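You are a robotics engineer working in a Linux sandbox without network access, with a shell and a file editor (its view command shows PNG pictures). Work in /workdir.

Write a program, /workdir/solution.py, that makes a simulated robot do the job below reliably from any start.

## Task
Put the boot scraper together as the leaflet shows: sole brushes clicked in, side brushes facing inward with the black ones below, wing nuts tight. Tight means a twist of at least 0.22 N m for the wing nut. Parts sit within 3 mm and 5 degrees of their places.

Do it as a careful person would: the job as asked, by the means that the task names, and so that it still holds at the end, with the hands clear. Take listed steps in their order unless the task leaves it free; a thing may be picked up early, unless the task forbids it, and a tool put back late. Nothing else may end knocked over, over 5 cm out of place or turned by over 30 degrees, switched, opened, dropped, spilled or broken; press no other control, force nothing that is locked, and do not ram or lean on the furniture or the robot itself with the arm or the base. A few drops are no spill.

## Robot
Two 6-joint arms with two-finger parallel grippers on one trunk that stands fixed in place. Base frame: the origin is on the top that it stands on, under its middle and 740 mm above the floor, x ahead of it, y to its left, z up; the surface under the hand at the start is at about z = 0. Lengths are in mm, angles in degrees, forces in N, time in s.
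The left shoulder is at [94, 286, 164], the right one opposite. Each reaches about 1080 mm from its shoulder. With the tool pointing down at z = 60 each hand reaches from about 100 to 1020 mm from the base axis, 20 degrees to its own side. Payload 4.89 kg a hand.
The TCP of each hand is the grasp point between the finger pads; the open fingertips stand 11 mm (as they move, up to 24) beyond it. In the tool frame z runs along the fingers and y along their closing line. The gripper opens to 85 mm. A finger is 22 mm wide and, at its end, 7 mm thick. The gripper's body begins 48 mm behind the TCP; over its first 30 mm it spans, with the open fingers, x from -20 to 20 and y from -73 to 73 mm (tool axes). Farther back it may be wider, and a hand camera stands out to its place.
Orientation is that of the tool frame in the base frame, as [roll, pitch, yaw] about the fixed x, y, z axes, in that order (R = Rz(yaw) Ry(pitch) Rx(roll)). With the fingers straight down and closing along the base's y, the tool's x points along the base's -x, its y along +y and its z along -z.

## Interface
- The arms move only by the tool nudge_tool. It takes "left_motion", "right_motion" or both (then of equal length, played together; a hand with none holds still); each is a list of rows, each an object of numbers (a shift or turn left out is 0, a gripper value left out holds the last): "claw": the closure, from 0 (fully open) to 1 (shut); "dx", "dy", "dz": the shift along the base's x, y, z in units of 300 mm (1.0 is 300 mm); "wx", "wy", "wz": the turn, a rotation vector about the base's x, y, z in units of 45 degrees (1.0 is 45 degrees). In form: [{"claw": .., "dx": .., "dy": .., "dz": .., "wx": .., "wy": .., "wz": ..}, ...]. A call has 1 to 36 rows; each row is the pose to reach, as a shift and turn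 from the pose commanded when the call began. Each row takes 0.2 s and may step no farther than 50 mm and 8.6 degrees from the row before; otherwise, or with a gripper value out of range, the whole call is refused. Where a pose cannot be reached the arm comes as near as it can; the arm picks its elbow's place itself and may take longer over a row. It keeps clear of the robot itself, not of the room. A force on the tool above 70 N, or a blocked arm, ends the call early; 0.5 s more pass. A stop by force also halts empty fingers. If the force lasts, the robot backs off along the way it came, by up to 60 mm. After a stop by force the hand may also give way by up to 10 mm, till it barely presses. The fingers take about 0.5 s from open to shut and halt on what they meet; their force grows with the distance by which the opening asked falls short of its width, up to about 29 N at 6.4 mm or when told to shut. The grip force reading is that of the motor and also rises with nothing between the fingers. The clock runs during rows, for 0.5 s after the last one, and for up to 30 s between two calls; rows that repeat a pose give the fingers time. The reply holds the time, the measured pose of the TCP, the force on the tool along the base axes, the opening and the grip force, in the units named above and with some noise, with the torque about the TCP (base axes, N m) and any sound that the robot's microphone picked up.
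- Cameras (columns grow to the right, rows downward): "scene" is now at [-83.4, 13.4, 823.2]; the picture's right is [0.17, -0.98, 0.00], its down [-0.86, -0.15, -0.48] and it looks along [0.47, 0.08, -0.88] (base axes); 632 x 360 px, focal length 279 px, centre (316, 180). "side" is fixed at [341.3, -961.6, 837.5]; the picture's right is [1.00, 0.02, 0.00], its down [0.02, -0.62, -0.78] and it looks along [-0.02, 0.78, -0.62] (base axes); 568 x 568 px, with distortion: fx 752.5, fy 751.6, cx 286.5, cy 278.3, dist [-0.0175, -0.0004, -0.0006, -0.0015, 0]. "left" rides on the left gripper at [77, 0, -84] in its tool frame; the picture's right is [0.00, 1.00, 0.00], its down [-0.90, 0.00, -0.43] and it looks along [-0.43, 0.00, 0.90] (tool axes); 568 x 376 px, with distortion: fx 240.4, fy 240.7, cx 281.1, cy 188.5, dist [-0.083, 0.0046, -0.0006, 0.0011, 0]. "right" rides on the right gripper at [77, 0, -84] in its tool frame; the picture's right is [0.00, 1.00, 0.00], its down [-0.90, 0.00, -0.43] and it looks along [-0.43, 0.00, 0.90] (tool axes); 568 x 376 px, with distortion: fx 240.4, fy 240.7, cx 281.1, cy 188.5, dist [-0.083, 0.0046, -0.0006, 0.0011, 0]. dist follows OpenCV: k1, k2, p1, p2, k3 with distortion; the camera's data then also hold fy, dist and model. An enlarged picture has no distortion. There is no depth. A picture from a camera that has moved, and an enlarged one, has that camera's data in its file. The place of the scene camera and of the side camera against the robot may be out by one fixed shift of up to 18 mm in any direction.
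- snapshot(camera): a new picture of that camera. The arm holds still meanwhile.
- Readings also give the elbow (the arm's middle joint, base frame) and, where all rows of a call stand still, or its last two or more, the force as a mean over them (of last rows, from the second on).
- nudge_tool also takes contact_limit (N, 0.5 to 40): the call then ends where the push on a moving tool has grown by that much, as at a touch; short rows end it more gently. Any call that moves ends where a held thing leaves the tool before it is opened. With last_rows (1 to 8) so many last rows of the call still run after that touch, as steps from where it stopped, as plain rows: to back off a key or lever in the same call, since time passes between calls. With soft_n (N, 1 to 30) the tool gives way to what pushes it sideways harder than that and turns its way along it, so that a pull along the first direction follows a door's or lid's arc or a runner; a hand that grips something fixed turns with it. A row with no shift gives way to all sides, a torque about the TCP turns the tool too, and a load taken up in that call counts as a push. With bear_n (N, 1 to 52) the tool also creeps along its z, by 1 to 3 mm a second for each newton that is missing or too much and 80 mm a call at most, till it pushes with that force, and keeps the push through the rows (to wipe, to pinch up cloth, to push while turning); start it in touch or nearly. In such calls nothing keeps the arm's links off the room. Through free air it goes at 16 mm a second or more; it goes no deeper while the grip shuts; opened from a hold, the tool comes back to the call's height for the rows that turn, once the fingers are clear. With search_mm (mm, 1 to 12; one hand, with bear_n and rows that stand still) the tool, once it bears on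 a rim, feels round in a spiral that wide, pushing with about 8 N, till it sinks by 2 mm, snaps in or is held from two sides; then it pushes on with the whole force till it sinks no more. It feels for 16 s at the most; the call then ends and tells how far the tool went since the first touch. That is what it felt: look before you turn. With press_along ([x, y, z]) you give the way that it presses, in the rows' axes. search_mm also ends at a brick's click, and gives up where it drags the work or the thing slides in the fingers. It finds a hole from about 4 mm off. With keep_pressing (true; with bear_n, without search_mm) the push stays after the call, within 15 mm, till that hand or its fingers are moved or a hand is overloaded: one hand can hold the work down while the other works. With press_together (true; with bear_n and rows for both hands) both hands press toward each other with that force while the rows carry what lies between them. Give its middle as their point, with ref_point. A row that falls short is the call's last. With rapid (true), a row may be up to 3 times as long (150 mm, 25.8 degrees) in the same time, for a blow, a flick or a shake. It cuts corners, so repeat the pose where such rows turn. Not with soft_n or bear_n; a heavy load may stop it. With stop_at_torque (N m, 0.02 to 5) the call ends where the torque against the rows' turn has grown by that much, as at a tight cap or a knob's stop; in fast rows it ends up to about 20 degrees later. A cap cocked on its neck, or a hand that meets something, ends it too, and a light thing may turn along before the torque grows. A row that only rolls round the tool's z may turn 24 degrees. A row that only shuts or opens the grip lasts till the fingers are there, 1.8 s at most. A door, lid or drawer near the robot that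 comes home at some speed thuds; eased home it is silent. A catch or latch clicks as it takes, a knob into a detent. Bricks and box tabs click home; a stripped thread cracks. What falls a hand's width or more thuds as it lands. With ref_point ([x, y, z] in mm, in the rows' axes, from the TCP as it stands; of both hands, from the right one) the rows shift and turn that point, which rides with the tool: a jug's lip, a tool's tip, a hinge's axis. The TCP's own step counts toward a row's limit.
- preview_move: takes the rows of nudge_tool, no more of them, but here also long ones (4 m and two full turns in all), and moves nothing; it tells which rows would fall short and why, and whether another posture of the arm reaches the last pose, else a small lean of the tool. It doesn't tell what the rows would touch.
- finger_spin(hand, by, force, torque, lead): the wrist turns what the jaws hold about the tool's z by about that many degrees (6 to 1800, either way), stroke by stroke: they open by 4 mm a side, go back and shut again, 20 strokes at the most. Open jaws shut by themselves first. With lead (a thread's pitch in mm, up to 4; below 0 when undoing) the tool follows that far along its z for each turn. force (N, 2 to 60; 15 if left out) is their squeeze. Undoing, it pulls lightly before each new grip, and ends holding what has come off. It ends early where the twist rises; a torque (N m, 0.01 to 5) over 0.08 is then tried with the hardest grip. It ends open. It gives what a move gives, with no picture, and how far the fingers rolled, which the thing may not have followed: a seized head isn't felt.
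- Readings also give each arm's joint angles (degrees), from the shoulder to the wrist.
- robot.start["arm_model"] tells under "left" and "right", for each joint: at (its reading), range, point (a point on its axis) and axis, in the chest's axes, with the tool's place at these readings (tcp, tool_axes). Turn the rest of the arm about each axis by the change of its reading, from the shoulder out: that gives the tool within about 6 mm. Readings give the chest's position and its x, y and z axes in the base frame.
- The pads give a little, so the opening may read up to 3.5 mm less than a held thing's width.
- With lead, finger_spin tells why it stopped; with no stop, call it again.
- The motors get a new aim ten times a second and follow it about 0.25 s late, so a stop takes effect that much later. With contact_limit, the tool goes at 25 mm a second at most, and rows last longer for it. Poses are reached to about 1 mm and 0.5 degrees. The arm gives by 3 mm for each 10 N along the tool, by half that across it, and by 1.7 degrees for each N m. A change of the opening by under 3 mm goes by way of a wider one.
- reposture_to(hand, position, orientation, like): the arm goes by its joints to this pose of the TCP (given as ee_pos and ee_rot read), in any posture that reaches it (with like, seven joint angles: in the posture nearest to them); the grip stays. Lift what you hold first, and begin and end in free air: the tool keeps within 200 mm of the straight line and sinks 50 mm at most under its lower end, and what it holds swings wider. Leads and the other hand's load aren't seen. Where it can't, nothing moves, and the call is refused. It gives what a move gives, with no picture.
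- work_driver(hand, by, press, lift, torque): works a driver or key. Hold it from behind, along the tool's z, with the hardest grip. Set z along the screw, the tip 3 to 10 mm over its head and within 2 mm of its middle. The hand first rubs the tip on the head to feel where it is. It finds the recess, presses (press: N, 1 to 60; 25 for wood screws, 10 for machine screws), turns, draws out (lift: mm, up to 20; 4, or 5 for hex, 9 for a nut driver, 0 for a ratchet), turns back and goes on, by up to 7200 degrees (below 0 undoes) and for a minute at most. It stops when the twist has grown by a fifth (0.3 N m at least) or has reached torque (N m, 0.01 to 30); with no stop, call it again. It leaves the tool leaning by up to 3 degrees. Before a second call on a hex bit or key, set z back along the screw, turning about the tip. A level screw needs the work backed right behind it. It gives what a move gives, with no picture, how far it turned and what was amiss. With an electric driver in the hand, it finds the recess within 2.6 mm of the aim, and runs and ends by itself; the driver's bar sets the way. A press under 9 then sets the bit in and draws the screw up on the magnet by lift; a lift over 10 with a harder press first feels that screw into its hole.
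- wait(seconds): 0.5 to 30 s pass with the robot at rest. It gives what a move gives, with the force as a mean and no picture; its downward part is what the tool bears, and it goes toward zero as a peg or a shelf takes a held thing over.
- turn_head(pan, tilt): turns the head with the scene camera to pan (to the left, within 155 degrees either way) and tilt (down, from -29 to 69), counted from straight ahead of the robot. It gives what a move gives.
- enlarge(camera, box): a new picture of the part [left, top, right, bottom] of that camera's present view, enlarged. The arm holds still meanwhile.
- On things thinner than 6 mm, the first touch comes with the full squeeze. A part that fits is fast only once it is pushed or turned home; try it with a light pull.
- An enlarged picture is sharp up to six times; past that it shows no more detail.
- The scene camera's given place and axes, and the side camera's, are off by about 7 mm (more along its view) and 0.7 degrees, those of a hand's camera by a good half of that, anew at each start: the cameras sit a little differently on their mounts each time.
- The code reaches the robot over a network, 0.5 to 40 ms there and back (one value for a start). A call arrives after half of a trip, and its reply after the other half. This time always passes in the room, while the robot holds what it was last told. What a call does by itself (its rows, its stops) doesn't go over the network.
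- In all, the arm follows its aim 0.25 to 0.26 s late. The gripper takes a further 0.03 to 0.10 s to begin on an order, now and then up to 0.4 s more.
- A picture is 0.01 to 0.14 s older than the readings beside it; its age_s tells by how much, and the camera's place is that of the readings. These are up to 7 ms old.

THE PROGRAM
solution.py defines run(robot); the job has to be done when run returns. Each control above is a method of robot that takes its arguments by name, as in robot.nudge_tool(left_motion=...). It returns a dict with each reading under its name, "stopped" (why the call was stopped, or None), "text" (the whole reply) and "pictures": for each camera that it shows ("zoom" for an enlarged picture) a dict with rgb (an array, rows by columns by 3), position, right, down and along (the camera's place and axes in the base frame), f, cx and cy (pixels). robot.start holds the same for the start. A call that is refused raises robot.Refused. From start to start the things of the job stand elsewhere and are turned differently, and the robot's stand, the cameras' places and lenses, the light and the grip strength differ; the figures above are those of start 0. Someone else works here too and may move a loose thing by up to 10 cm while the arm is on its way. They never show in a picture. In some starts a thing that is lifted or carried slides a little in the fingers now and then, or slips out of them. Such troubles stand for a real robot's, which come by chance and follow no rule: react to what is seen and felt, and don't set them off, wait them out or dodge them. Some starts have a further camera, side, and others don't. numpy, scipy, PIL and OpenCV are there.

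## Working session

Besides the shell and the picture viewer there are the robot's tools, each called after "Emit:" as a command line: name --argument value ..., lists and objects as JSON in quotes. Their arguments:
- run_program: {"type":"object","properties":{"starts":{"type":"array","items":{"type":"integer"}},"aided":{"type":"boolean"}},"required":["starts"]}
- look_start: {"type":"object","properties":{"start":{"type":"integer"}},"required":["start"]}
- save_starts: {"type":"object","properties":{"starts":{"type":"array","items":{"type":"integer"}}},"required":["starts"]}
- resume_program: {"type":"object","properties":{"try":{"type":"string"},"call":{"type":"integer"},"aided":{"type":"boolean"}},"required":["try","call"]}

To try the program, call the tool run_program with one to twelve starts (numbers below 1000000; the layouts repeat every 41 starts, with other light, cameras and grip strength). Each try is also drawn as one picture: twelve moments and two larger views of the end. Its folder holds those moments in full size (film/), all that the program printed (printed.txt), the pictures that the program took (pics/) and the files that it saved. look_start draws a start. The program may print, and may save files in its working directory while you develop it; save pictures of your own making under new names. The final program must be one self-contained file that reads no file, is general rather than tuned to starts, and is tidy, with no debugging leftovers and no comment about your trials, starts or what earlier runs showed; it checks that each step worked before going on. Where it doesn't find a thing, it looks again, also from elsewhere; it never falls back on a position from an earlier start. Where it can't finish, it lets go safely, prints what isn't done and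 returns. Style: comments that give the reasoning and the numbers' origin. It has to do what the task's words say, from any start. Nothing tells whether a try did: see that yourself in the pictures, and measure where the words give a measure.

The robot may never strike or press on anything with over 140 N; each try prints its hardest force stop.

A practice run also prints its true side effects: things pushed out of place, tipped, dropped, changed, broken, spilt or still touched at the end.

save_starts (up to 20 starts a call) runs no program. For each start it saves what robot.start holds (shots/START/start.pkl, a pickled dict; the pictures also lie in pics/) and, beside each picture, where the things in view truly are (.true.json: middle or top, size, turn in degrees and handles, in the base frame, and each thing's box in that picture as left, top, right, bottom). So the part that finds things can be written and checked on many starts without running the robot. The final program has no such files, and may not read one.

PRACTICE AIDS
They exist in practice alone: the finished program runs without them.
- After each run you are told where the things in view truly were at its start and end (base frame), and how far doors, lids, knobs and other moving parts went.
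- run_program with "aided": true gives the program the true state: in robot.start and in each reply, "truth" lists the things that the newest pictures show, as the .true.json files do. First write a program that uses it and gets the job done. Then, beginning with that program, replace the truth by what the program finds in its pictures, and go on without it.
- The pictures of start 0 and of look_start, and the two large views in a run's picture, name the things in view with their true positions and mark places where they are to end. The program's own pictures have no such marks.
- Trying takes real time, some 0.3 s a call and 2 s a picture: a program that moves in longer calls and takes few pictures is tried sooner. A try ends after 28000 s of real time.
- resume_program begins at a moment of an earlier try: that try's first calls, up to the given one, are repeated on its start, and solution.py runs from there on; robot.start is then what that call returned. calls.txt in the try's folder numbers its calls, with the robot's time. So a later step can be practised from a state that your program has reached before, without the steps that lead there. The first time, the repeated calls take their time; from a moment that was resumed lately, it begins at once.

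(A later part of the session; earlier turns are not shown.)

```bash
cd /workdir/src; cat p5_things.py p6_find.py p7_fit.py
```

```text
# ---------------------------------------------------------------- the kit

@dataclass(frozen=True)
class Kind:
    """Sizes as measured on the parts; the fingers always close across the width."""
    name: str
    length: float
    width: float
    height: float
    opening: float  # of the fingers on their way down
    tips: float  # height of the fingertips over the part's underside in the grip


# The tips keep above the fences (6 high), the bar's slots (20) and the sole brushes beside
# the black side brushes (8); sleeves and nuts are held low, where they stay upright best.
SOLE = Kind("sole brush", 130, 36, 36, 52, 5.0)
BAR = Kind("scraper bar", 130, 12, 42, 30, 17.5)
SLEEVE = Kind("sleeve", 18, 18, 28, 36, 4.0)
BLACK = Kind("black side brush", 156, 53, 26, 66, 11.0)
YELLOW = Kind("yellow side brush", 156, 53, 26, 66, 11.0)
NUT = Kind("wing nut", 39, 17, 21, 34, 3.0)
KIT = {SOLE: 2, BAR: 1, SLEEVE: 4, BLACK: 2, YELLOW: 2, NUT: 4}

# In the frame of the base: x along its long side, y away from the end with the bar's slots.
PLATE_SIZE, PLATE_TOP, STUD_TOP = (244, 200), 13.0, 100.4
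STUDS = np.array([[-95, -35], [-95, 65], [95, -35], [95, 65]], float)


@dataclass
class Thing:
    """A part or the base. yaw runs along its length; a side brush's bristles point left of it."""
    kind: Kind
    xy: np.ndarray
    yaw: float
    z: float = 0.0  # of its underside
    score: float = 0.0

    def points(self, local):
        """Points given in the thing's own frame, in the robot's."""
        return np.r_[self.xy, self.z] + np.asarray(local, float) @ about_z(self.yaw).T

    def corners(self, spare=0.0):
        half = np.array([self.kind.length / 2 + spare, self.kind.width / 2 + spare])
        return self.points(list(itertools.product(*np.outer(half, (-1, 1)), (0, self.kind.height))))

    def spine(self):
        """Points along its middle, such that balls of its half width round them make up its shape."""
        count = int(np.ceil(self.kind.length / self.kind.width))
        half = (self.kind.length - self.kind.width) / 2
        return self.points([[x, 0, self.kind.height / 2] for x in np.linspace(-half, half, count)])

    def box(self, width=None):
        return box(self.xy, self.yaw, self.kind.length, width or self.kind.width, self.z + self.kind.height)


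BASE = Kind("base", *PLATE_SIZE, PLATE_TOP, 0, 0)


def stud_tops(base):
    return base.points(np.c_[STUDS, np.full(4, STUD_TOP)])


@dataclass(frozen=True)
class Place:
    """Where a part belongs, in the frame of the base."""
    kind: Kind
    xy: tuple
    z: float
    yaws: tuple

    def on(self, base, yaw=None):
        yaw = self.yaws[0] if yaw is None else yaw
        return Thing(self.kind, base.points([*self.xy, 0])[:2], base.yaw + yaw, base.z + self.z)


ANY_YAW = tuple(range(0, 360, 15))
# The leaflet's steps. Each layer on the studs starts at the top of the one below.
STEPS = [[Place(SOLE, (x, 21), 13, (90, 270)) for x in (-31, 31)],
         [Place(BAR, (0, -81), 13, (0, 180))],
         [Place(SLEEVE, tuple(stud), 13, ANY_YAW) for stud in STUDS],
         [Place(BLACK, (side * 81.5, 15), 41, (side * 90,)) for side in (-1, 1)],
         [Place(YELLOW, (side * 81.5, 15), 67, (side * 90,)) for side in (-1, 1)],
         [Place(NUT, tuple(stud), 93, ANY_YAW) for stud in STUDS]]


class Room:
    """All that the arms have to keep clear of, as boxes."""

    def __init__(self):
        self.corner = None  # of the table; walls rise right behind its far and its left edge
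        self.fixtures = []
        self.clutter = []
        self.base = None
        self.filled = []  # the places that hold their part
        self.loose = []
        self.let_downs = []  # things that were not what or where they seemed

    def empty_places(self):
        return [place for place in itertools.chain(*STEPS) if place not in self.filled]

    def furniture(self):
        far, left = self.corner + 10
        walls = [box((far + 500, 0), 0, 1000, 5000, 5000), box((0, left + 500), 0, 5000, 1000, 5000)]
        # The head's pole leans back from a foot under the robot's middle.
        mast = [box((0, 0), 0, 110, 110, 135), box((-70, 0), 180, 240, 44, 950, wedge=True)]
        return walls + mast + self.fixtures

    def scraper(self):
        if self.base is None:
            return []
        shapes = [((0, 0), *PLATE_SIZE, PLATE_TOP), ((0, -81), 144, 24, 33)]  # plate and slots
        shapes += [(stud, 9, 9, STUD_TOP) for stud in STUDS]
        boxes = [box(self.base.points([*xy, 0]), self.base.yaw, *size) for xy, *size in shapes]
        for place in self.filled:  # a nut may point any way
            boxes.append(place.on(self.base).box(NUT.length if place.kind is NUT else None))
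        return boxes

    def boxes(self, without=None):
        return self.furniture() + self.scraper() + self.clutter + [
            part.box() for part in self.loose if part is not without]


# ---------------------------------------------------------------- finding things by their colours

def ramp(value, low, high):
    return np.clip((value - low) / (high - low), 0, 1)


def surfaces(plan):
    """How much each cell looks like each material, 0 to 1.

    Red and blue tint against the table's, as measured: wood 0.16, -0.18; yellow bristles and brass
    0.17, -0.7; steel -0.05, 0.16; paper -0.04, 0.12; the base -0.26, 0.05; red bristles 0.2 to
    0.7, -0.2. Bristles that are black or red are also darker than any shadow.
    """
    bare = plan.tint[plan.seen & (norm(plan.tint[..., :2]) < 0.08) & (plan.tint[..., 2] > -1.2)]
    here = np.median(bare, 0) if len(bare) > 0.1 * plan.seen.size else 0  # the light differs from place to place
    red, blue, light = np.moveaxis((plan.tint - here) * ~plan.glare[..., None], -1, 0)
    dark, golden, green = ramp(light, -0.8, -1.15), ramp(blue, -0.3, -0.45), ramp(red, -0.12, -0.19)
    table = ramp(np.hypot(red, blue), 0.09, 0.045) * ramp(light, -1.6, -1.2)
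    return {"table": table,
            "green": green * ramp(blue, 0.2, 0.14),
            "ground": np.maximum(table, green),
            "gap": 0.4 + 0.6 * np.maximum(table, green),  # may hold a neighbour's side, seen at a slant
            "grey": ramp(blue - red, 0.05, 0.14) * (1 - green) * ramp(light, -1.3, -1.0),
            "wood": ramp(red, 0.06, 0.11) * ramp(red, 0.32, 0.26) * (1 - golden) * ramp(light, -1.4, -1.0),
            "golden": golden * ramp(red, 0.42, 0.3),
            "black": dark * ramp(red, 0.15, 0.06) * (1 - green),
            "red": dark * ramp(red, 0.06, 0.16) * ramp(blue, -0.6, -0.4),
            "filled": 1 - table}


def grid(xs, ys):
    return np.array(list(itertools.product(xs, ys)), float)


def spread(half, count):
    return np.linspace(-half, half, count)


def ring(radius, count=12):
    return radius * heading(np.arange(count) * 360 / count)


def frame(half_length, half_width, count):
    return np.r_[grid(spread(half_length, count), (-half_width, half_width)),
                 grid((-half_length, half_length), spread(half_width * 0.6, count))]


def side_brush_pattern(bristles):
    return 24, 360, [(bristles, grid(spread(68, 9), (4, 13, 22))), ("wood", grid(spread(74, 8), (-23, -13, -4))),
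                     ("gap", np.r_[grid((-85, 85), (-20, -6, 10)), grid(spread(60, 4), (-34, 34))])]


# For each kind: the height at which it is looked for, the turn after which it looks the same, and
# the places in its own frame that have to show a certain material.
PATTERNS = {
    BASE: (13, 180, [("green", frame(115, 94, 7)), ("filled", grid(spread(90, 4), spread(70, 4))),
                     ("table", frame(129, 107, 7))]),
    BLACK: side_brush_pattern("black"),
    YELLOW: side_brush_pattern("golden"),
    SOLE: (28, 180, [("red", grid(spread(57, 9), (-12, 0, 12))), ("gap", frame(74, 26, 4))]),
    BAR: (42, 180, [("grey", grid(spread(62, 14), (0,))), ("ground", grid(spread(55, 5), (-13,))),
                    ("ground", grid(spread(55, 5), (13,))), ("ground", grid((-72, 72, -80, 80), (0,)))]),
    NUT: (13, 180, [("golden", ring(5.5, 8)), ("golden", grid((-16, -12, 12, 16), (0,))),
                    ("ground", np.r_[grid((-16, 16), (-10, 10)), grid((0,), (-15, 15)), grid((-28, 28), (0,))])]),
    SLEEVE: (28, 0, [("grey", ring(6.5)), ("ground", ring(14))]),
}
# A match is the product of a pattern's shares. Below these, other things can match as well as parts.
SURE_MATCH = {BASE: 0.55, BLACK: 0.5, YELLOW: 0.5, SOLE: 0.65, BAR: 0.8, NUT: 0.68, SLEEVE: 0.88}
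LEAST_MATCH = 0.3


def find(kind, pictures, centre, reach, taken, z=0.0):
    """Things of a kind with their middle within reach of a point, to a few mm, the best first.

    Places inside the boxes of taken are left out.
    """
    height, period, pattern = PATTERNS[kind]
    cell = float(np.clip(kind.width / 12, 1.5, 4))
    half = reach + 0.8 * kind.length + 20
    plan = Plan(pictures, centre - half, centre + half, z + height, cell)
    looks = {name: np.where(plan.seen, look, 0.3).astype(np.float32) for name, look in surfaces(plan).items()}

    def match(places, yaws):
        """The score at each place for each yaw."""
        scores = 1.0
        for name, points in pattern:
            at = (places[:, None, None] + points @ about_z(yaws)[:, :2, :2].swapaxes(1, 2) - plan.low) / cell
            shares = cv2.remap(looks[name], at.reshape(len(places), -1, 2).astype(np.float32),
                               None, cv2.INTER_LINEAR)
            scores = scores * shares.reshape(at.shape[:-1]).mean(-1)
        return scores

    size = int(min(kind.width, 100) / cell) | 1
    likely = (cv2.blur(looks[pattern[0][0]] * plan.seen, (size, size)) > 0.12) & (norm(plan.xy - centre) < reach)
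    if kind in (SLEEVE, BAR):  # steel parts stand in the open, unlike the like-coloured paper
        likely &= cv2.blur(looks["ground"], (3 * size, 3 * size)) > 0.45
    if kind is BAR:
        likely &= looks["grey"] > 0.6
    spacing = 1 if kind is SLEEVE else 2
    places = plan.xy[::spacing, ::spacing][likely[::spacing, ::spacing]]
    places = places[box_distance(on_table(places) + height * UP / 4, taken) > 0]
    yaw_step = 300 * spacing * cell / 2.5 / kind.length
    yaws = np.arange(0, period or 1, yaw_step)
    if not len(places):
        return []
    scores = np.concatenate([match(chunk, yaws) for chunk in np.array_split(places, len(places) // 500 + 1)])
    found = []
    while scores.max() > LEAST_MATCH / 2 and len(found) < 8:
        place, yaw = np.unravel_index(scores.argmax(), scores.shape)
        near = places[place] + grid(spread(4 * cell, 13), spread(4 * cell, 13))
        turns = yaws[yaw] + spread(yaw_step, 9) * bool(period)
        fine = match(near, turns)
        weights = np.maximum(fine - 0.93 * fine.max(), 0)  # the middle of a flat top
        thing = Thing(kind, weights.sum(1) @ near / weights.sum(), weights.sum(0) @ turns / weights.sum(),
                      z, float(fine.max()))
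        scores[box_distance(on_table(places), [thing.box()]) < kind.width / 2] = 0
        scores[place] = 0
        found.append(thing)
    return sorted((thing for thing in found if thing.score > LEAST_MATCH), key=lambda thing: -thing.score)


def easels(plan):
    """Wedges for the leaflets, which lean back on easels that reach to the table's far edge."""
    far = plan.xy[..., 0].max()
    paper = (plan.tint[..., 1] - plan.tint[..., 0] > 0.085) & (plan.xy[..., 0] > far - 260)
    paper[:, -1] = paper[0] = True  # closes the printed figures that the plan's border cuts
    wedges = []
    for patch in plan.patches(ndimage.binary_fill_holes(paper), 60, 10000):
        rows = np.unique(patch[:, 1])
        fronts = np.array([patch[patch[:, 1] == y, 0].min() for y in rows])
        at_front = fronts < np.percentile(fronts, 20) + 25  # farther back, the sheet hides more than it covers
        rows, fronts = rows[at_front], fronts[at_front]
        slope = theilslopes(fronts, rows)[0] if np.ptp(rows) > 300 else 0.0
        yaw = -np.degrees(np.arctan(slope))
        # The sheet is 420 wide and rises 265 over 193; the plan may end before its right side does.
        right, left = min(rows.min(), rows.max() - 420), rows.max()
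        front = np.array([np.median(fronts - slope * rows) + slope * (left + right) / 2, (left + right) / 2])
        wedges.append(box(front + (193 / 2 - plan.cell) * heading(yaw), yaw, 193, left - right + 6, 265, wedge=True))
        wedges.append(box(front + 220 * heading(yaw), yaw, 60, left - right + 6, 265))
    return wedges


def clutter(plan, known):
    """Boxes round the other strongly coloured things, taken to be as high as the highest part."""
    other = (norm(plan.tint[..., :2]) > 0.2) | (plan.tint[..., 2] < -1.5)
    patches = [patch for patch in plan.patches(other, 5, 100)
               if np.median(box_distance(on_table(patch), known)) > 12 and patch[:, 0].min() < plan.xy[..., 0].max() - 180]
    shapes = [cv2.minAreaRect(patch.astype(np.float32)) for patch in patches]
    return [box(middle, yaw, size[0] + 4, size[1] + 4, 42) for middle, size, yaw in shapes]


def sort_out(candidates, wanted):
    """The likeliest things that don't overlap, the big ones first, as many as are wanted of a kind."""
    kept = []
    for thing in sorted(candidates, key=lambda thing: -thing.score - thing.kind.width / 100):
        free = all(box_distance(on_table(thing.xy), [other.box()]) > thing.kind.width / 3
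                   for other in kept if other.kind is not BASE or thing.z == 0)
        if free and sum(other.kind is thing.kind for other in kept) < wanted.get(thing.kind, 0):
            kept.append(thing)
    return kept


# ---------------------------------------------------------------- measuring things by their edges

def line_edge(start, end, z, count, weight=1.0, foot=None):
    """Rows of x, y, z, z of the foot, outward normal and weight; the outside is on the right.

    An edge with a foot is an outline: seen from its outside, it lies at the foot of the upright face.
    """
    along = np.subtract(end, start)
    normal = np.array([along[1], -along[0]]) / norm(along)
    rest = [z, z if foot is None else foot, *normal, weight / count]
    return np.c_[np.linspace(start, end, count), np.tile(rest, (count, 1))]


def round_edge(centre, radius, z, weight=1.0, foot=None, angles=np.arange(0, 360, 10)):
    rest = np.ones((len(angles), 1))
    return np.c_[centre + radius * heading(angles), z * rest, (z if foot is None else foot) * rest,
                 heading(angles), weight / len(angles) * rest]


def both_ends(edges):
    """The edges, and the same turned by half a turn."""
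    return np.r_[edges, edges * [-1, -1, 1, 1, -1, -1, 1]]


@dataclass(frozen=True, eq=False)
class Outline:
    """Edges of a thing. inside tells which way the tints change on entering it, if that is known."""
    edges: np.ndarray
    inside: tuple = None
    blur: float = 0.25


HUB_ANGLES = np.r_[25:156:10]
SIDE_BRUSH_OUTLINE = Outline(np.r_[round_edge((-50, -13.5), 5, 26), round_edge((50, -13.5), 5, 26),
                                   line_edge((-70, -0.5), (70, -0.5), 26, 30, 0.5)], blur=0.5)
OUTLINES = {
    BLACK: SIDE_BRUSH_OUTLINE,
    YELLOW: SIDE_BRUSH_OUTLINE,
    SOLE: Outline(both_ends(np.r_[line_edge((65, -15), (65, 15), 16, 25, foot=0),
                                  line_edge((-55, -18), (62, -18), 16, 40, foot=0)]), (1, -0.7, 0), 0.5),
    BAR: Outline(both_ends(np.r_[line_edge((65, -2), (65, 2), 42, 9, 0.5),
                                 line_edge((-60, -2.8), (60, -2.8), 42, 40)]), (-1, 1, 0), 0.4),
    SLEEVE: Outline(np.r_[round_edge((0, 0), 8.9, 28), round_edge((0, 0), 4.6, 28, 0.6)]),
    NUT: Outline(both_ends(np.r_[round_edge((0, 0), 8.4, 10.5, foot=0, angles=HUB_ANGLES),
                                 line_edge((11, -2), (17, -2), 17, 6, 0.15, foot=10),
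                                 line_edge((17, 2), (11, 2), 17, 6, 0.15, foot=10)]), (0.1, -0.35, 0)),
}
TURN_REACH = {BLACK: 3, YELLOW: 3, SOLE: 3, BAR: 3, SLEEVE: 0, NUT: 8}  # by how much find can be out
LEAST_FIT = {BLACK: 0.5, YELLOW: 0.5, SOLE: 0.25, BAR: 0.3, SLEEVE: 0.45, NUT: 0.3}  # 60 % of a usual fit
# A stud's top is a plain disc: an edge round it, and none inside.
STUD_OUTLINE = Outline(np.r_[round_edge((0, 0), 3, 0), round_edge((0, 0), 1.9, 0, -0.5),
                             round_edge((0, 0), 0.9, 0, -0.3)], blur=0.15)


def measure(picture, thing, outline, reach, turn=0.0):
    """The thing moved to where its edges fit the picture best, with the fit as its score (0 to 1).

    reach is how far to search, along and across the thing, and turn by how many degrees.
    """
    pixel = picture.pixel_size(thing.points(outline.edges[:, :3]).mean(0))
    reach = np.broadcast_to(np.asarray(reach, float), 2)
    radius = norm(outline.edges[:, :2]).max()
    step = max(1.5 * outline.blur, pixel, reach.max() / 20)
    spans, score = np.r_[reach, np.radians(turn) * radius], 0.0
    while step > 0.015:
        if step >= outline.blur / 3 or not score:
            blur = max(max(outline.blur, 0.7 * step) / pixel, 0.9)
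            tint = tints(cv2.GaussianBlur(picture.rgb.astype(np.float32), (0, 0), blur) + 8)
            tint = tint * [2, 2, 1] if outline.inside is None else tint @ np.array(outline.inside)[:, None]
            # Scaled so that a clean step of the tints by 1 gives 1, whatever the blur.
            slopes = [2.5 * blur * slope.astype(np.float32) for slope in np.gradient(tint, axis=(1, 0))]
        local, foot = outline.edges[:, :3].copy(), outline.edges[:, 3]
        normals, weights = on_table(outline.edges[:, 4:6]) @ about_z(thing.yaw).T, outline.edges[:, 6]
        facing = ((picture.place - thing.points(local)) * normals).sum(1) > 0
        local[facing, 2] = foot[facing]
        points = thing.points(local)
        pixels = picture.project(points)
        across = (picture.project(points + np.cross(UP, normals)) - pixels) @ [[0, -1], [1, 0]]
        across *= np.sign((across * (picture.project(points + normals) - pixels)).sum(1))[:, None] / norm(across)[:, None]
        # How the pixels move for a mm along, a mm across, and a turn by a mm at the radius.
        motions = [on_table(heading(thing.yaw)), on_table(heading(thing.yaw + 90)),
                   np.cross(UP, points - on_table(thing.xy)) / radius]
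        moves = np.stack([(picture.project(points + m) - picture.project(points - m)) / 2 for m in motions])
        trials = np.array(list(itertools.product(*[step * np.arange(-n, n + 1) for n in np.ceil(spans / step)])))
        scores = []
        for chunk in np.array_split(trials, len(trials) // 4000 + 1):
            at = (pixels + np.tensordot(chunk, moves, 1)).astype(np.float32)
            change = sum(cv2.remap(slope, at, None, cv2.INTER_LINEAR).reshape(*at.shape[:2], -1)
                         * across[:, axis, None].astype(np.float32) for axis, slope in enumerate(slopes))
            change = norm(change) if outline.inside is None else np.maximum(-change[..., 0], 0)
            scores.append(change / (change + 0.1) @ (weights * picture.shows(points)))
        scores = np.concatenate(scores)
        best, score = trials[scores.argmax()], scores.max() / max(weights[weights > 0].sum(), 1e-9) + 1e-9
        thing = replace(thing, xy=thing.points([*best[:2], 0])[:2], yaw=thing.yaw + np.degrees(best[2] / radius))
        spans, step = np.minimum(spans, step), step / 3
    return replace(thing, score=float(score))



@dataclass
class Sighting:
    """Where the top of a stud shows in a picture."""
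    picture: Picture
    index: int
    pixel: np.ndarray
    weight: float = 1.0

    def miss(self, base):
        top = stud_tops(base)[self.index]
        return (self.picture.project(top) - self.pixel) * self.picture.pixel_size(top) * self.weight


def sight_stud(picture, base, index, reach):
    top = stud_tops(base)[index]
    stud = measure(picture, Thing(BASE, top[:2], 0, top[2]), STUD_OUTLINE, reach)
    whole = picture.shows(stud.points(on_table(ring(4.5)))).all()
    # Tops fit with 0.4 and more, other things with 0.32 at most.
    return [Sighting(picture, index, picture.project(stud.points([0, 0, 0])))] if whole and stud.score > 0.35 else []


def fit_base(base, sightings, cameras=()):
    """The base where the sightings put it. Cameras that are named have their mounts fitted too."""
    def moved(change):
        for i, camera in enumerate(cameras):
            camera.mount = change[4 + 6 * i:10 + 6 * i]
        return replace(base, xy=base.xy + change[:2], yaw=base.yaw + change[2], z=base.z + change[3])

    # What to expect: a mount is out by 4 mm and half a degree, a sighting by 0.15 mm.
    leeway = np.r_[50, 50, 10, 1 if cameras else 0.01, np.tile([4, 4, 4, 0.5, 0.5, 0.5], len(cameras))]

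    def misses(change):
        trial = moved(change)
        return np.concatenate([sighting.miss(trial) for sighting in sightings] + [0.15 * change / leeway])

    change = np.zeros(len(leeway))
    for loss, scale in (("soft_l1", 1.0), ("cauchy", 0.3)):
        change = least_squares(misses, change, loss=loss, f_scale=scale, x_scale=leeway).x
    return moved(change)
```

```bash
cd /workdir/src; cat p8_grip.py p90_look.py
```

```text
# ---------------------------------------------------------------- choosing grips

GRIP_GAP = 2.0  # least gap beside the fingers and the arm on the slow way down
LOOK_RISE = 70.0  # over its grip, where the fingers clear the highest part, the hand looks at a part


@dataclass
class Grip:
    hand: Hand
    kind: Kind
    local: np.ndarray  # the hand's pose in the part's own frame
    opening: float
    width: float  # of the part between the pads
    level: np.ndarray  # local once the part has lined up with the pads
    cost: float = 0.0

    def pose(self, thing):
        """The hand's pose when the part is where the thing is."""
        tilt = about_z(thing.yaw)[:2, :2] @ self.local[3:5]
        return self.hand.arm.unwound(np.r_[thing.points(self.local[:3]), tilt, self.local[5] + thing.yaw])

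    def part(self, pose):
        """Where the part is when the hand has that pose."""
        yaw = pose[5] - self.local[5]
        foot = pose[:3] - about_z(yaw) @ self.local[:3]
        return Thing(self.kind, foot[:2], yaw, foot[2])

    def load(self):
        """The part as spheres in the tool frame."""
        spine = Thing(self.kind, np.zeros(2), 0).spine()
        return np.c_[(spine - self.local[:3]) @ tool_axes(self.local),
                     np.full(len(spine), max(self.kind.width, self.kind.height) / 2)]


def grips(hand, kind, upright):
    """Ways to hold a part. To be fitted it is held upright at its middle, else any way will do."""
    long = kind.length > 100
    yaws = ANY_YAW if kind is SLEEVE else (0, 180)
    if kind is NUT and not upright:
        yaws = (0, 180, -20, 20, 160, 200, 90, 270)  # the last two span the wings
    shifts = (0, -15, 15, -30, 30) if long and not upright else (0,)
    leans = (0,) if upright else (0, -12, 12, -24, 24, -36, 36)
    rolls = (0, -8, 8, -15, 15, -23, 23, -30, 30) if long and not upright else (0,)
    for yaw, shift, lean, roll in itertools.product(yaws, shifts, leans, rolls):
        width = kind.length if kind is NUT and yaw % 180 == 90 else kind.width
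        # The fingers' lowest corner stays clear of the table, and the higher finger must get a hold.
        leaning, rolling = np.abs(np.sin(np.radians([lean, roll])))
        span = width * np.sqrt(1 - rolling ** 2) + kind.height * rolling
        tips = max(kind.tips, 2.5 + 11 * leaning + (span / 2 + 4) * rolling)
        if tips + width / 2 * rolling > kind.height - 7 or (roll and abs(lean) > 12):
            continue
        local, level = make_pose((0, 0), 0, yaw, lean, roll), make_pose((0, 0), 0, yaw, lean)
        for pose in local, level:
            pose[:3] = [shift, 0, tips + 8] - (fingertip(width) - 8) * tool_axes(pose)[:, 2]
        cost = abs(lean) + abs(shift) + 2 * abs(roll) + (kind is NUT) * abs(wrap(yaw, 180)) / 2
        for spare in (kind.opening - kind.width, 7):
            yield Grip(hand, kind, local if roll else level, min(round(span) + spare, 85), width, level,
                       cost + kind.opening - kind.width - spare)


def way_down_gap(hand, poses, opening, boxes, load=NOTHING):
    """Least gap round the arm and round the fingers on the way straight down to each pose."""
    poses = np.atleast_2d(poses)
    gaps = box_distance(from_tool(poses, finger_points(opening).reshape(-1, 3)), boxes).min(1)
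    for share in (0, 0.25, 0.5, 1):
        left = gaps >= GRIP_GAP
        if left.any():
            on_the_way = poses[left] + np.outer(TRAVEL_Z - poses[left, 2], lift(share))
            gaps[left] = np.minimum(gaps[left], hand.room_left(on_the_way, load, boxes, fingers=False))
    return gaps


def tightness(gap):
    return 5 * max(12 - gap, 0)


def clear_grips(hand, part, upright):
    """The grips with which the hand gets at a part where it lies and sees it, the best first."""
    boxes, clear = hand.room.boxes(without=part), []
    options = list(grips(hand, part.kind, upright))
    for opening in {grip.opening for grip in options}:
        group = [grip for grip in options if grip.opening == opening]
        poses = np.array([grip.pose(part) for grip in group])
        sights = np.linspace(from_tool(poses, CAMERA_AT[None])[:, 0] + LOOK_RISE * UP, part.points(UP), 12)
        in_view = box_distance(sights, hand.room.furniture()).min(0) > 5
        clear += [replace(grip, cost=grip.cost + tightness(gap))
                  for grip, gap in zip(group, way_down_gap(hand, poses, opening, boxes) * in_view) if gap >= GRIP_GAP]
    return sorted(clear, key=lambda grip: grip.cost)


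def fitting_gaps(hand, place, base):
    """For each yaw of the hand over the base, the gap that the arm keeps as it fits a part."""
    upright = next(grips(hand, place.kind, upright=True))
    poses = [upright.pose(place.on(base, yaw)) for yaw in ANY_YAW]
    gaps = way_down_gap(hand, poses, place.kind.opening, hand.room.furniture())
    if place.kind is NUT:  # from there, each stroke goes half a turn clockwise
        gaps = np.min([np.roll(gaps, shift) for shift in range(len(ANY_YAW) // 2 + 1)], 0)
    return dict(zip(ANY_YAW, gaps))


def out_of_reach(hands, base, gap):
    """Whether the base has an empty place at which neither hand can work with that gap."""
    for place in hands[0].room.empty_places():
        yaws = [(yaw + flip) % 360 for yaw in place.yaws for flip in (0, 180)]
        if not any(max(map(fitting_gaps(hand, place, base).get, yaws)) >= gap for hand in hands):
            return True
    return False


def best_fitting(hands, parts, places):
    """The grip, part, place and yaw with which a part is best taken straight to a place, or None."""
    base, ways = hands[0].room.base, []
    for hand in hands:
        picks = [(grip, part) for part in parts for grip in clear_grips(hand, part, upright=True)]
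        for place in places if picks else ():
            gaps = fitting_gaps(hand, place, base)
            for (grip, part), yaw in itertools.product(picks, place.yaws):
                gap = gaps[(yaw + grip.local[5]) % 360]
                if gap >= GRIP_GAP:
                    turn = abs(wrap(base.yaw + yaw - part.yaw))
                    cost = grip.cost + tightness(gap) - min(gap, 60) / 6 + 6 * hand.parked + turn / 60
                    ways.append((cost, grip, part, place, yaw))
    return min(ways, key=lambda way: way[0])[1:] if ways else None


def free_spots(room, kind):
    """Where a part could be put down in the kit's half of the table, roomy spots near the base first."""
    far, left = room.corner
    spots = [Thing(kind, xy, yaw) for xy in grid(np.arange(120, far - 90, 25), np.arange(left - 880, left - 90, 25))
             for yaw in ((0, 45, 90, 135) if kind.length > 100 else (0,))]
    gaps = box_distance([spot.spine() for spot in spots], room.boxes()).min(1) - kind.width / 2
    costs = norm([spot.xy - room.base.xy for spot in spots]) - 6 * np.minimum(gaps, 45)
    return [spots[i] for i in np.argsort(costs) if gaps[i] > 22]


def best_spot(grip, places):
    """A free spot where the grip can put its part down so that it can go on to one of the places."""
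    room, hands = grip.hand.room, (grip.hand, grip.hand.other)
    spots = free_spots(room, grip.kind)
    turns = (0, 180) if grip.kind.length > 100 else range(0, 360, 45)
    for some in np.array_split(spots, len(spots) // 40 + 1):
        some = [replace(spot, yaw=spot.yaw + turn) for spot in some for turn in turns]
        gaps = way_down_gap(grip.hand, [grip.pose(spot) for spot in some], grip.opening, room.boxes(),
                            grip.load()) if some else ()
        for spot in itertools.islice((spot for spot, gap in zip(some, gaps) if gap > 12), 0, None, 3):
            way = best_fitting(hands, [spot], places) if places else None
            if (way and way[0].cost < 15) or (not places and any(clear_grips(hand, spot, True) for hand in hands)):
                return spot
    return None

# ---------------------------------------------------------------- looking round

# Points to look down at, as x and the distance from the table's left edge; together they cover
# all of the table that the arms sweep over. Each look takes in a circle of this radius.
STATIONS = [(520, 170), (520, 430), (225, 430), (225, 170), (225, 690), (520, 690), (520, 950), (225, 950)]
LOOK_RADIUS = 235.0


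def look_down(hands, xy):
    """A wide and an enlarged picture of the table round a point, or none if no hand gets there."""
    target = np.r_[xy, 20.0]
    left_first = xy[1] > hands[0].room.corner[1] - 560
    for hand in hands if left_first else hands[::-1]:
        found = hand.viewpoint(target, 400, 300)
        if found is not None and hand.route(hand.aim, found[0]):
            hand.travel(found[0])
            return [hand.snapshot(), hand.zoom(target + on_table(ring(190, 18)))]
    return []


def looks(hands, points):
    """Looks down at one point after the other, and yields each point with its pictures."""
    for xy in points:
        pictures = look_down(hands, xy)
        if pictures:
            yield xy, pictures


def stations(room, shift=(0, 0)):
    return [np.add((x, room.corner[1] - beside), shift) for x, beside in STATIONS]


def map_table(room, views):
    """Takes the table's corner and the easels from the views, and returns the table's plan."""
    pictures = [picture for _, pair in views for picture in pair]
    room.corner = table_corner(pictures)
    plan = Plan(pictures, (90, room.corner[1] - 1250), room.corner - 8, 0, 3.0)
    room.fixtures = easels(plan)
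    return plan


def find_base(room, views, reach=LOOK_RADIUS):
    """The base as the first view shows it that surely does, else as the best one does, or None."""
    found = []
    for xy, pictures in views:
        found += find(BASE, pictures, xy, reach, room.furniture())
        if any(base.score > SURE_MATCH[BASE] for base in found):
            break
    if not found:
        return None
    base = max(found, key=lambda base: base.score)
    before = room.base or base
    return replace(base, yaw=before.yaw + wrap(base.yaw - before.yaw, 180))


def glance_at_base(hand):
    base = hand.room.base
    return find_base(hand.room, [(base.xy, [hand.snapshot()])], 130) or base


def note_parts(room, xy, pictures):
    """Brings the list of loose parts up to date with a view."""
    seen = [part for kind in KIT for part in find(kind, pictures, xy, LOOK_RADIUS, room.furniture() + room.scraper())]
    for part in seen:
        part.score *= 0.7 ** sum(other.kind is part.kind and norm(other.xy - part.xy) < 12 for other in room.let_downs)
    for part in room.loose:  # one that ought to show and does not gives way to the next that is found
        if norm(part.xy - xy) < 150 and pictures[0].shows(part.corners()).all():
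            part.score *= 1 if any(norm(other.xy - part.xy) < 12 for other in seen) else 0.6
    wanted = {kind: count - sum(place.kind is kind for place in room.filled) for kind, count in KIT.items()}
    room.loose = sort_out(seen + room.loose, wanted)
    sure = [part.xy for part in room.loose if part.score > SURE_MATCH[part.kind]]
    room.clutter = [shape for shape in room.clutter if not sure or box_distance(on_table(np.array(sure)), [shape]).min() > 0]


def stud_views(hand):
    """Takes the hand to four poses of unlike yaw, lean and height over the base."""
    base = hand.room.base
    for yaw, lean, z in ((-100, 0, 200), (-30, 25, 200), (30, -10, 260), (100, 13, 190)):
        # So far from the base's middle the hand has the studs' tops in the middle of its view.
        aside = CAMERA_AT[0] - (z - CAMERA_AT[2] - STUD_TOP) * np.tan(np.radians(SIGHT - lean))
        changes = np.array(list(itertools.product((0, -20, 20), (0, 50, 100), (0, 60), range(0, 360, 60))))
        poses = hand.arm.unwound([make_pose(base.xy + aside * heading(yaw + turn) + shift * heading(way),
                                            z + higher, yaw + turn, lean) for turn, shift, higher, way in changes])
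        best = hand.first_clear(poses, np.abs(changes[:, :3]).sum(1))
        if best is not None and hand.route(hand.aim, poses[best]):
            hand.travel(poses[best])
            yield


def studs_in_view(hand, pose, base):
    """The indices of the studs whose tops are bare and show from a pose."""
    view = hand.view(pose)
    if hand.grip is not None:
        view.hide(hand.grip.part(pose).corners(3))
    capped = [place.xy for place in hand.room.filled if place.kind is NUT]
    return [index for index, top in enumerate(stud_tops(base))
            if tuple(STUDS[index]) not in capped and view.shows(top + on_table(ring(6))).all()]


def sight_studs(hand, base, reach):
    return [sighting for index in studs_in_view(hand, hand.pose, base)
            for sighting in sight_stud(hand.zoom([stud_tops(base)[index]]), base, index, reach)]


def calibrate(hands):
    """Finds from the studs how the cameras sit and which way round the base lies. Tells if all fits."""
    room, ways = hands[0].room, {0: [], 180: []}
    for hand in hands[::-1]:
        hand.camera.mount = np.zeros(6)
        for _ in stud_views(hand):
            # The base as this very view shows it tells best where the studs are in the pictures.
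            room.base = glance_at_base(hand)
            # The studs stand 15 mm off the plate's middle, so they show only for the right way round.
            for turn in ways:
                if len(ways[turn]) + 3 > len(ways[180 - turn]):
                    ways[turn] += sight_studs(hand, replace(room.base, yaw=room.base.yaw + turn), 12)
    turn, sightings = max(ways.items(), key=lambda way: len(way[1]))
    if len(sightings) < 12:
        return False
    room.base = fit_base(replace(room.base, yaw=room.base.yaw + turn), sightings, [hand.camera for hand in hands])
    fitting = [sighting.picture.camera for sighting in sightings if norm(sighting.miss(room.base)) < 0.6]
    return len(fitting) > 0.8 * len(sightings) and all(fitting.count(hand.camera) >= 7 for hand in hands)


def survey(hands):
    room = hands[0].room
    first = [hand.picture_from(hand.robot.start["pictures"][hand.side]) for hand in hands]
    for picture in first:
        learn_table_tint(picture)
    room.corner = table_corner(first)
    for shift in ((0, 0), (40, -50), (-40, 50)):
        views = list(looks(hands, stations(room, shift)))
        map_table(room, views)
        room.base = find_base(room, views)
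        if room.base and (calibrate(hands) or calibrate(hands)):
            break
    else:
        raise Trouble("the base and its studs were not found")
    plan = map_table(room, views)  # once more, now that the cameras are known
    for view in views:
        note_parts(room, *view)
    room.clutter = clutter(plan, room.boxes())


def search(hands, kind, near=None):
    """Looks until all loose parts of a kind are known: round a point first, then everywhere."""
    room = hands[0].room
    points = [] if near is None else [near, *(near + ring(120, 3))]
    points += stations(room, 50 * heading(110 * len(room.let_downs)))
    missing = KIT[kind] - sum(place.kind is kind for place in room.filled)
    for view in looks(hands, points):
        note_parts(room, *view)
        if sum(part.kind is kind and part.score > 0.8 * SURE_MATCH[kind] for part in room.loose) >= missing:
            return


def stud_lookout(hand, over, tried):
    """A pose near the one over the base from which the studs show, above all those under that one."""
    base = hand.room.base
    poses = over + np.pad(grid(spread(75, 7), spread(75, 7)), ((0, 0), (0, 4)))
    poses = [pose for pose in poses[hand.room_left(poses) >= min(MARGIN, hand.room_left(over)[0])]
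             if all(stride(pose - other) > 30 for other in tried)]
    worth = np.where(norm(stud_tops(base)[:, :2] - over[:2]) < 60, 150, 30)
    return min(poses, key=lambda pose: stride(pose - over) - worth[studs_in_view(hand, pose, base)].sum(), default=over)


def base_by_studs(hand, guess, reach, near):
    """The base as its studs show it, within reach of a guess, or None. Studs near a point count most."""
    sightings = [replace(sighting, weight=100 / (60 + norm(stud_tops(guess)[sighting.index, :2] - near)))
                 for sighting in sight_studs(hand, guess, reach)]
    least = np.clip(len(studs_in_view(hand, hand.pose, guess)), 1, 2)  # two check each other
    for count in range(len(sightings), least - 1, -1):
        for some in itertools.combinations(sightings, count):
            base = fit_base(guess, some)
            if max(norm(sighting.miss(base)) for sighting in some) < 0.8:
                return base
    return None


def locate_base(hand, over):
    """Measures the base anew from about a pose over it; it is loose, and pressing on it can shift it."""
    room, tried = hand.room, []
    for reach in (4, 8, 12):
        tried.append(stud_lookout(hand, over, tried))
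        hand.travel(tried[-1])
        base = base_by_studs(hand, room.base, reach, over[:2]) or base_by_studs(hand, glance_at_base(hand), 12, over[:2])
        if base:
            room.base = base
            return
    raise BaseLost("the studs are not where they were")


def inspect(hand, part, exact):
    """A part measured from close by. Its yaw stays near the old one if it looks the same both ways."""
    kind, room = part.kind, hand.room
    picture = hand.zoom(part.corners(24))
    found = find(kind, [picture], part.xy, 14, room.furniture())
    if found:
        period = PATTERNS[kind][1]
        seen = replace(found[0], yaw=part.yaw + (wrap(found[0].yaw - part.yaw, period) if period else 0))
        fitted = measure(picture, seen, OUTLINES[kind], (12, 4) if kind in (BLACK, YELLOW) else 4, TURN_REACH[kind])
        if fitted.score > LEAST_FIT[kind]:
            return replace(fitted if exact else seen, score=1.0)
    raise PartLost(f"the {kind.name} is not where it was", part)
```

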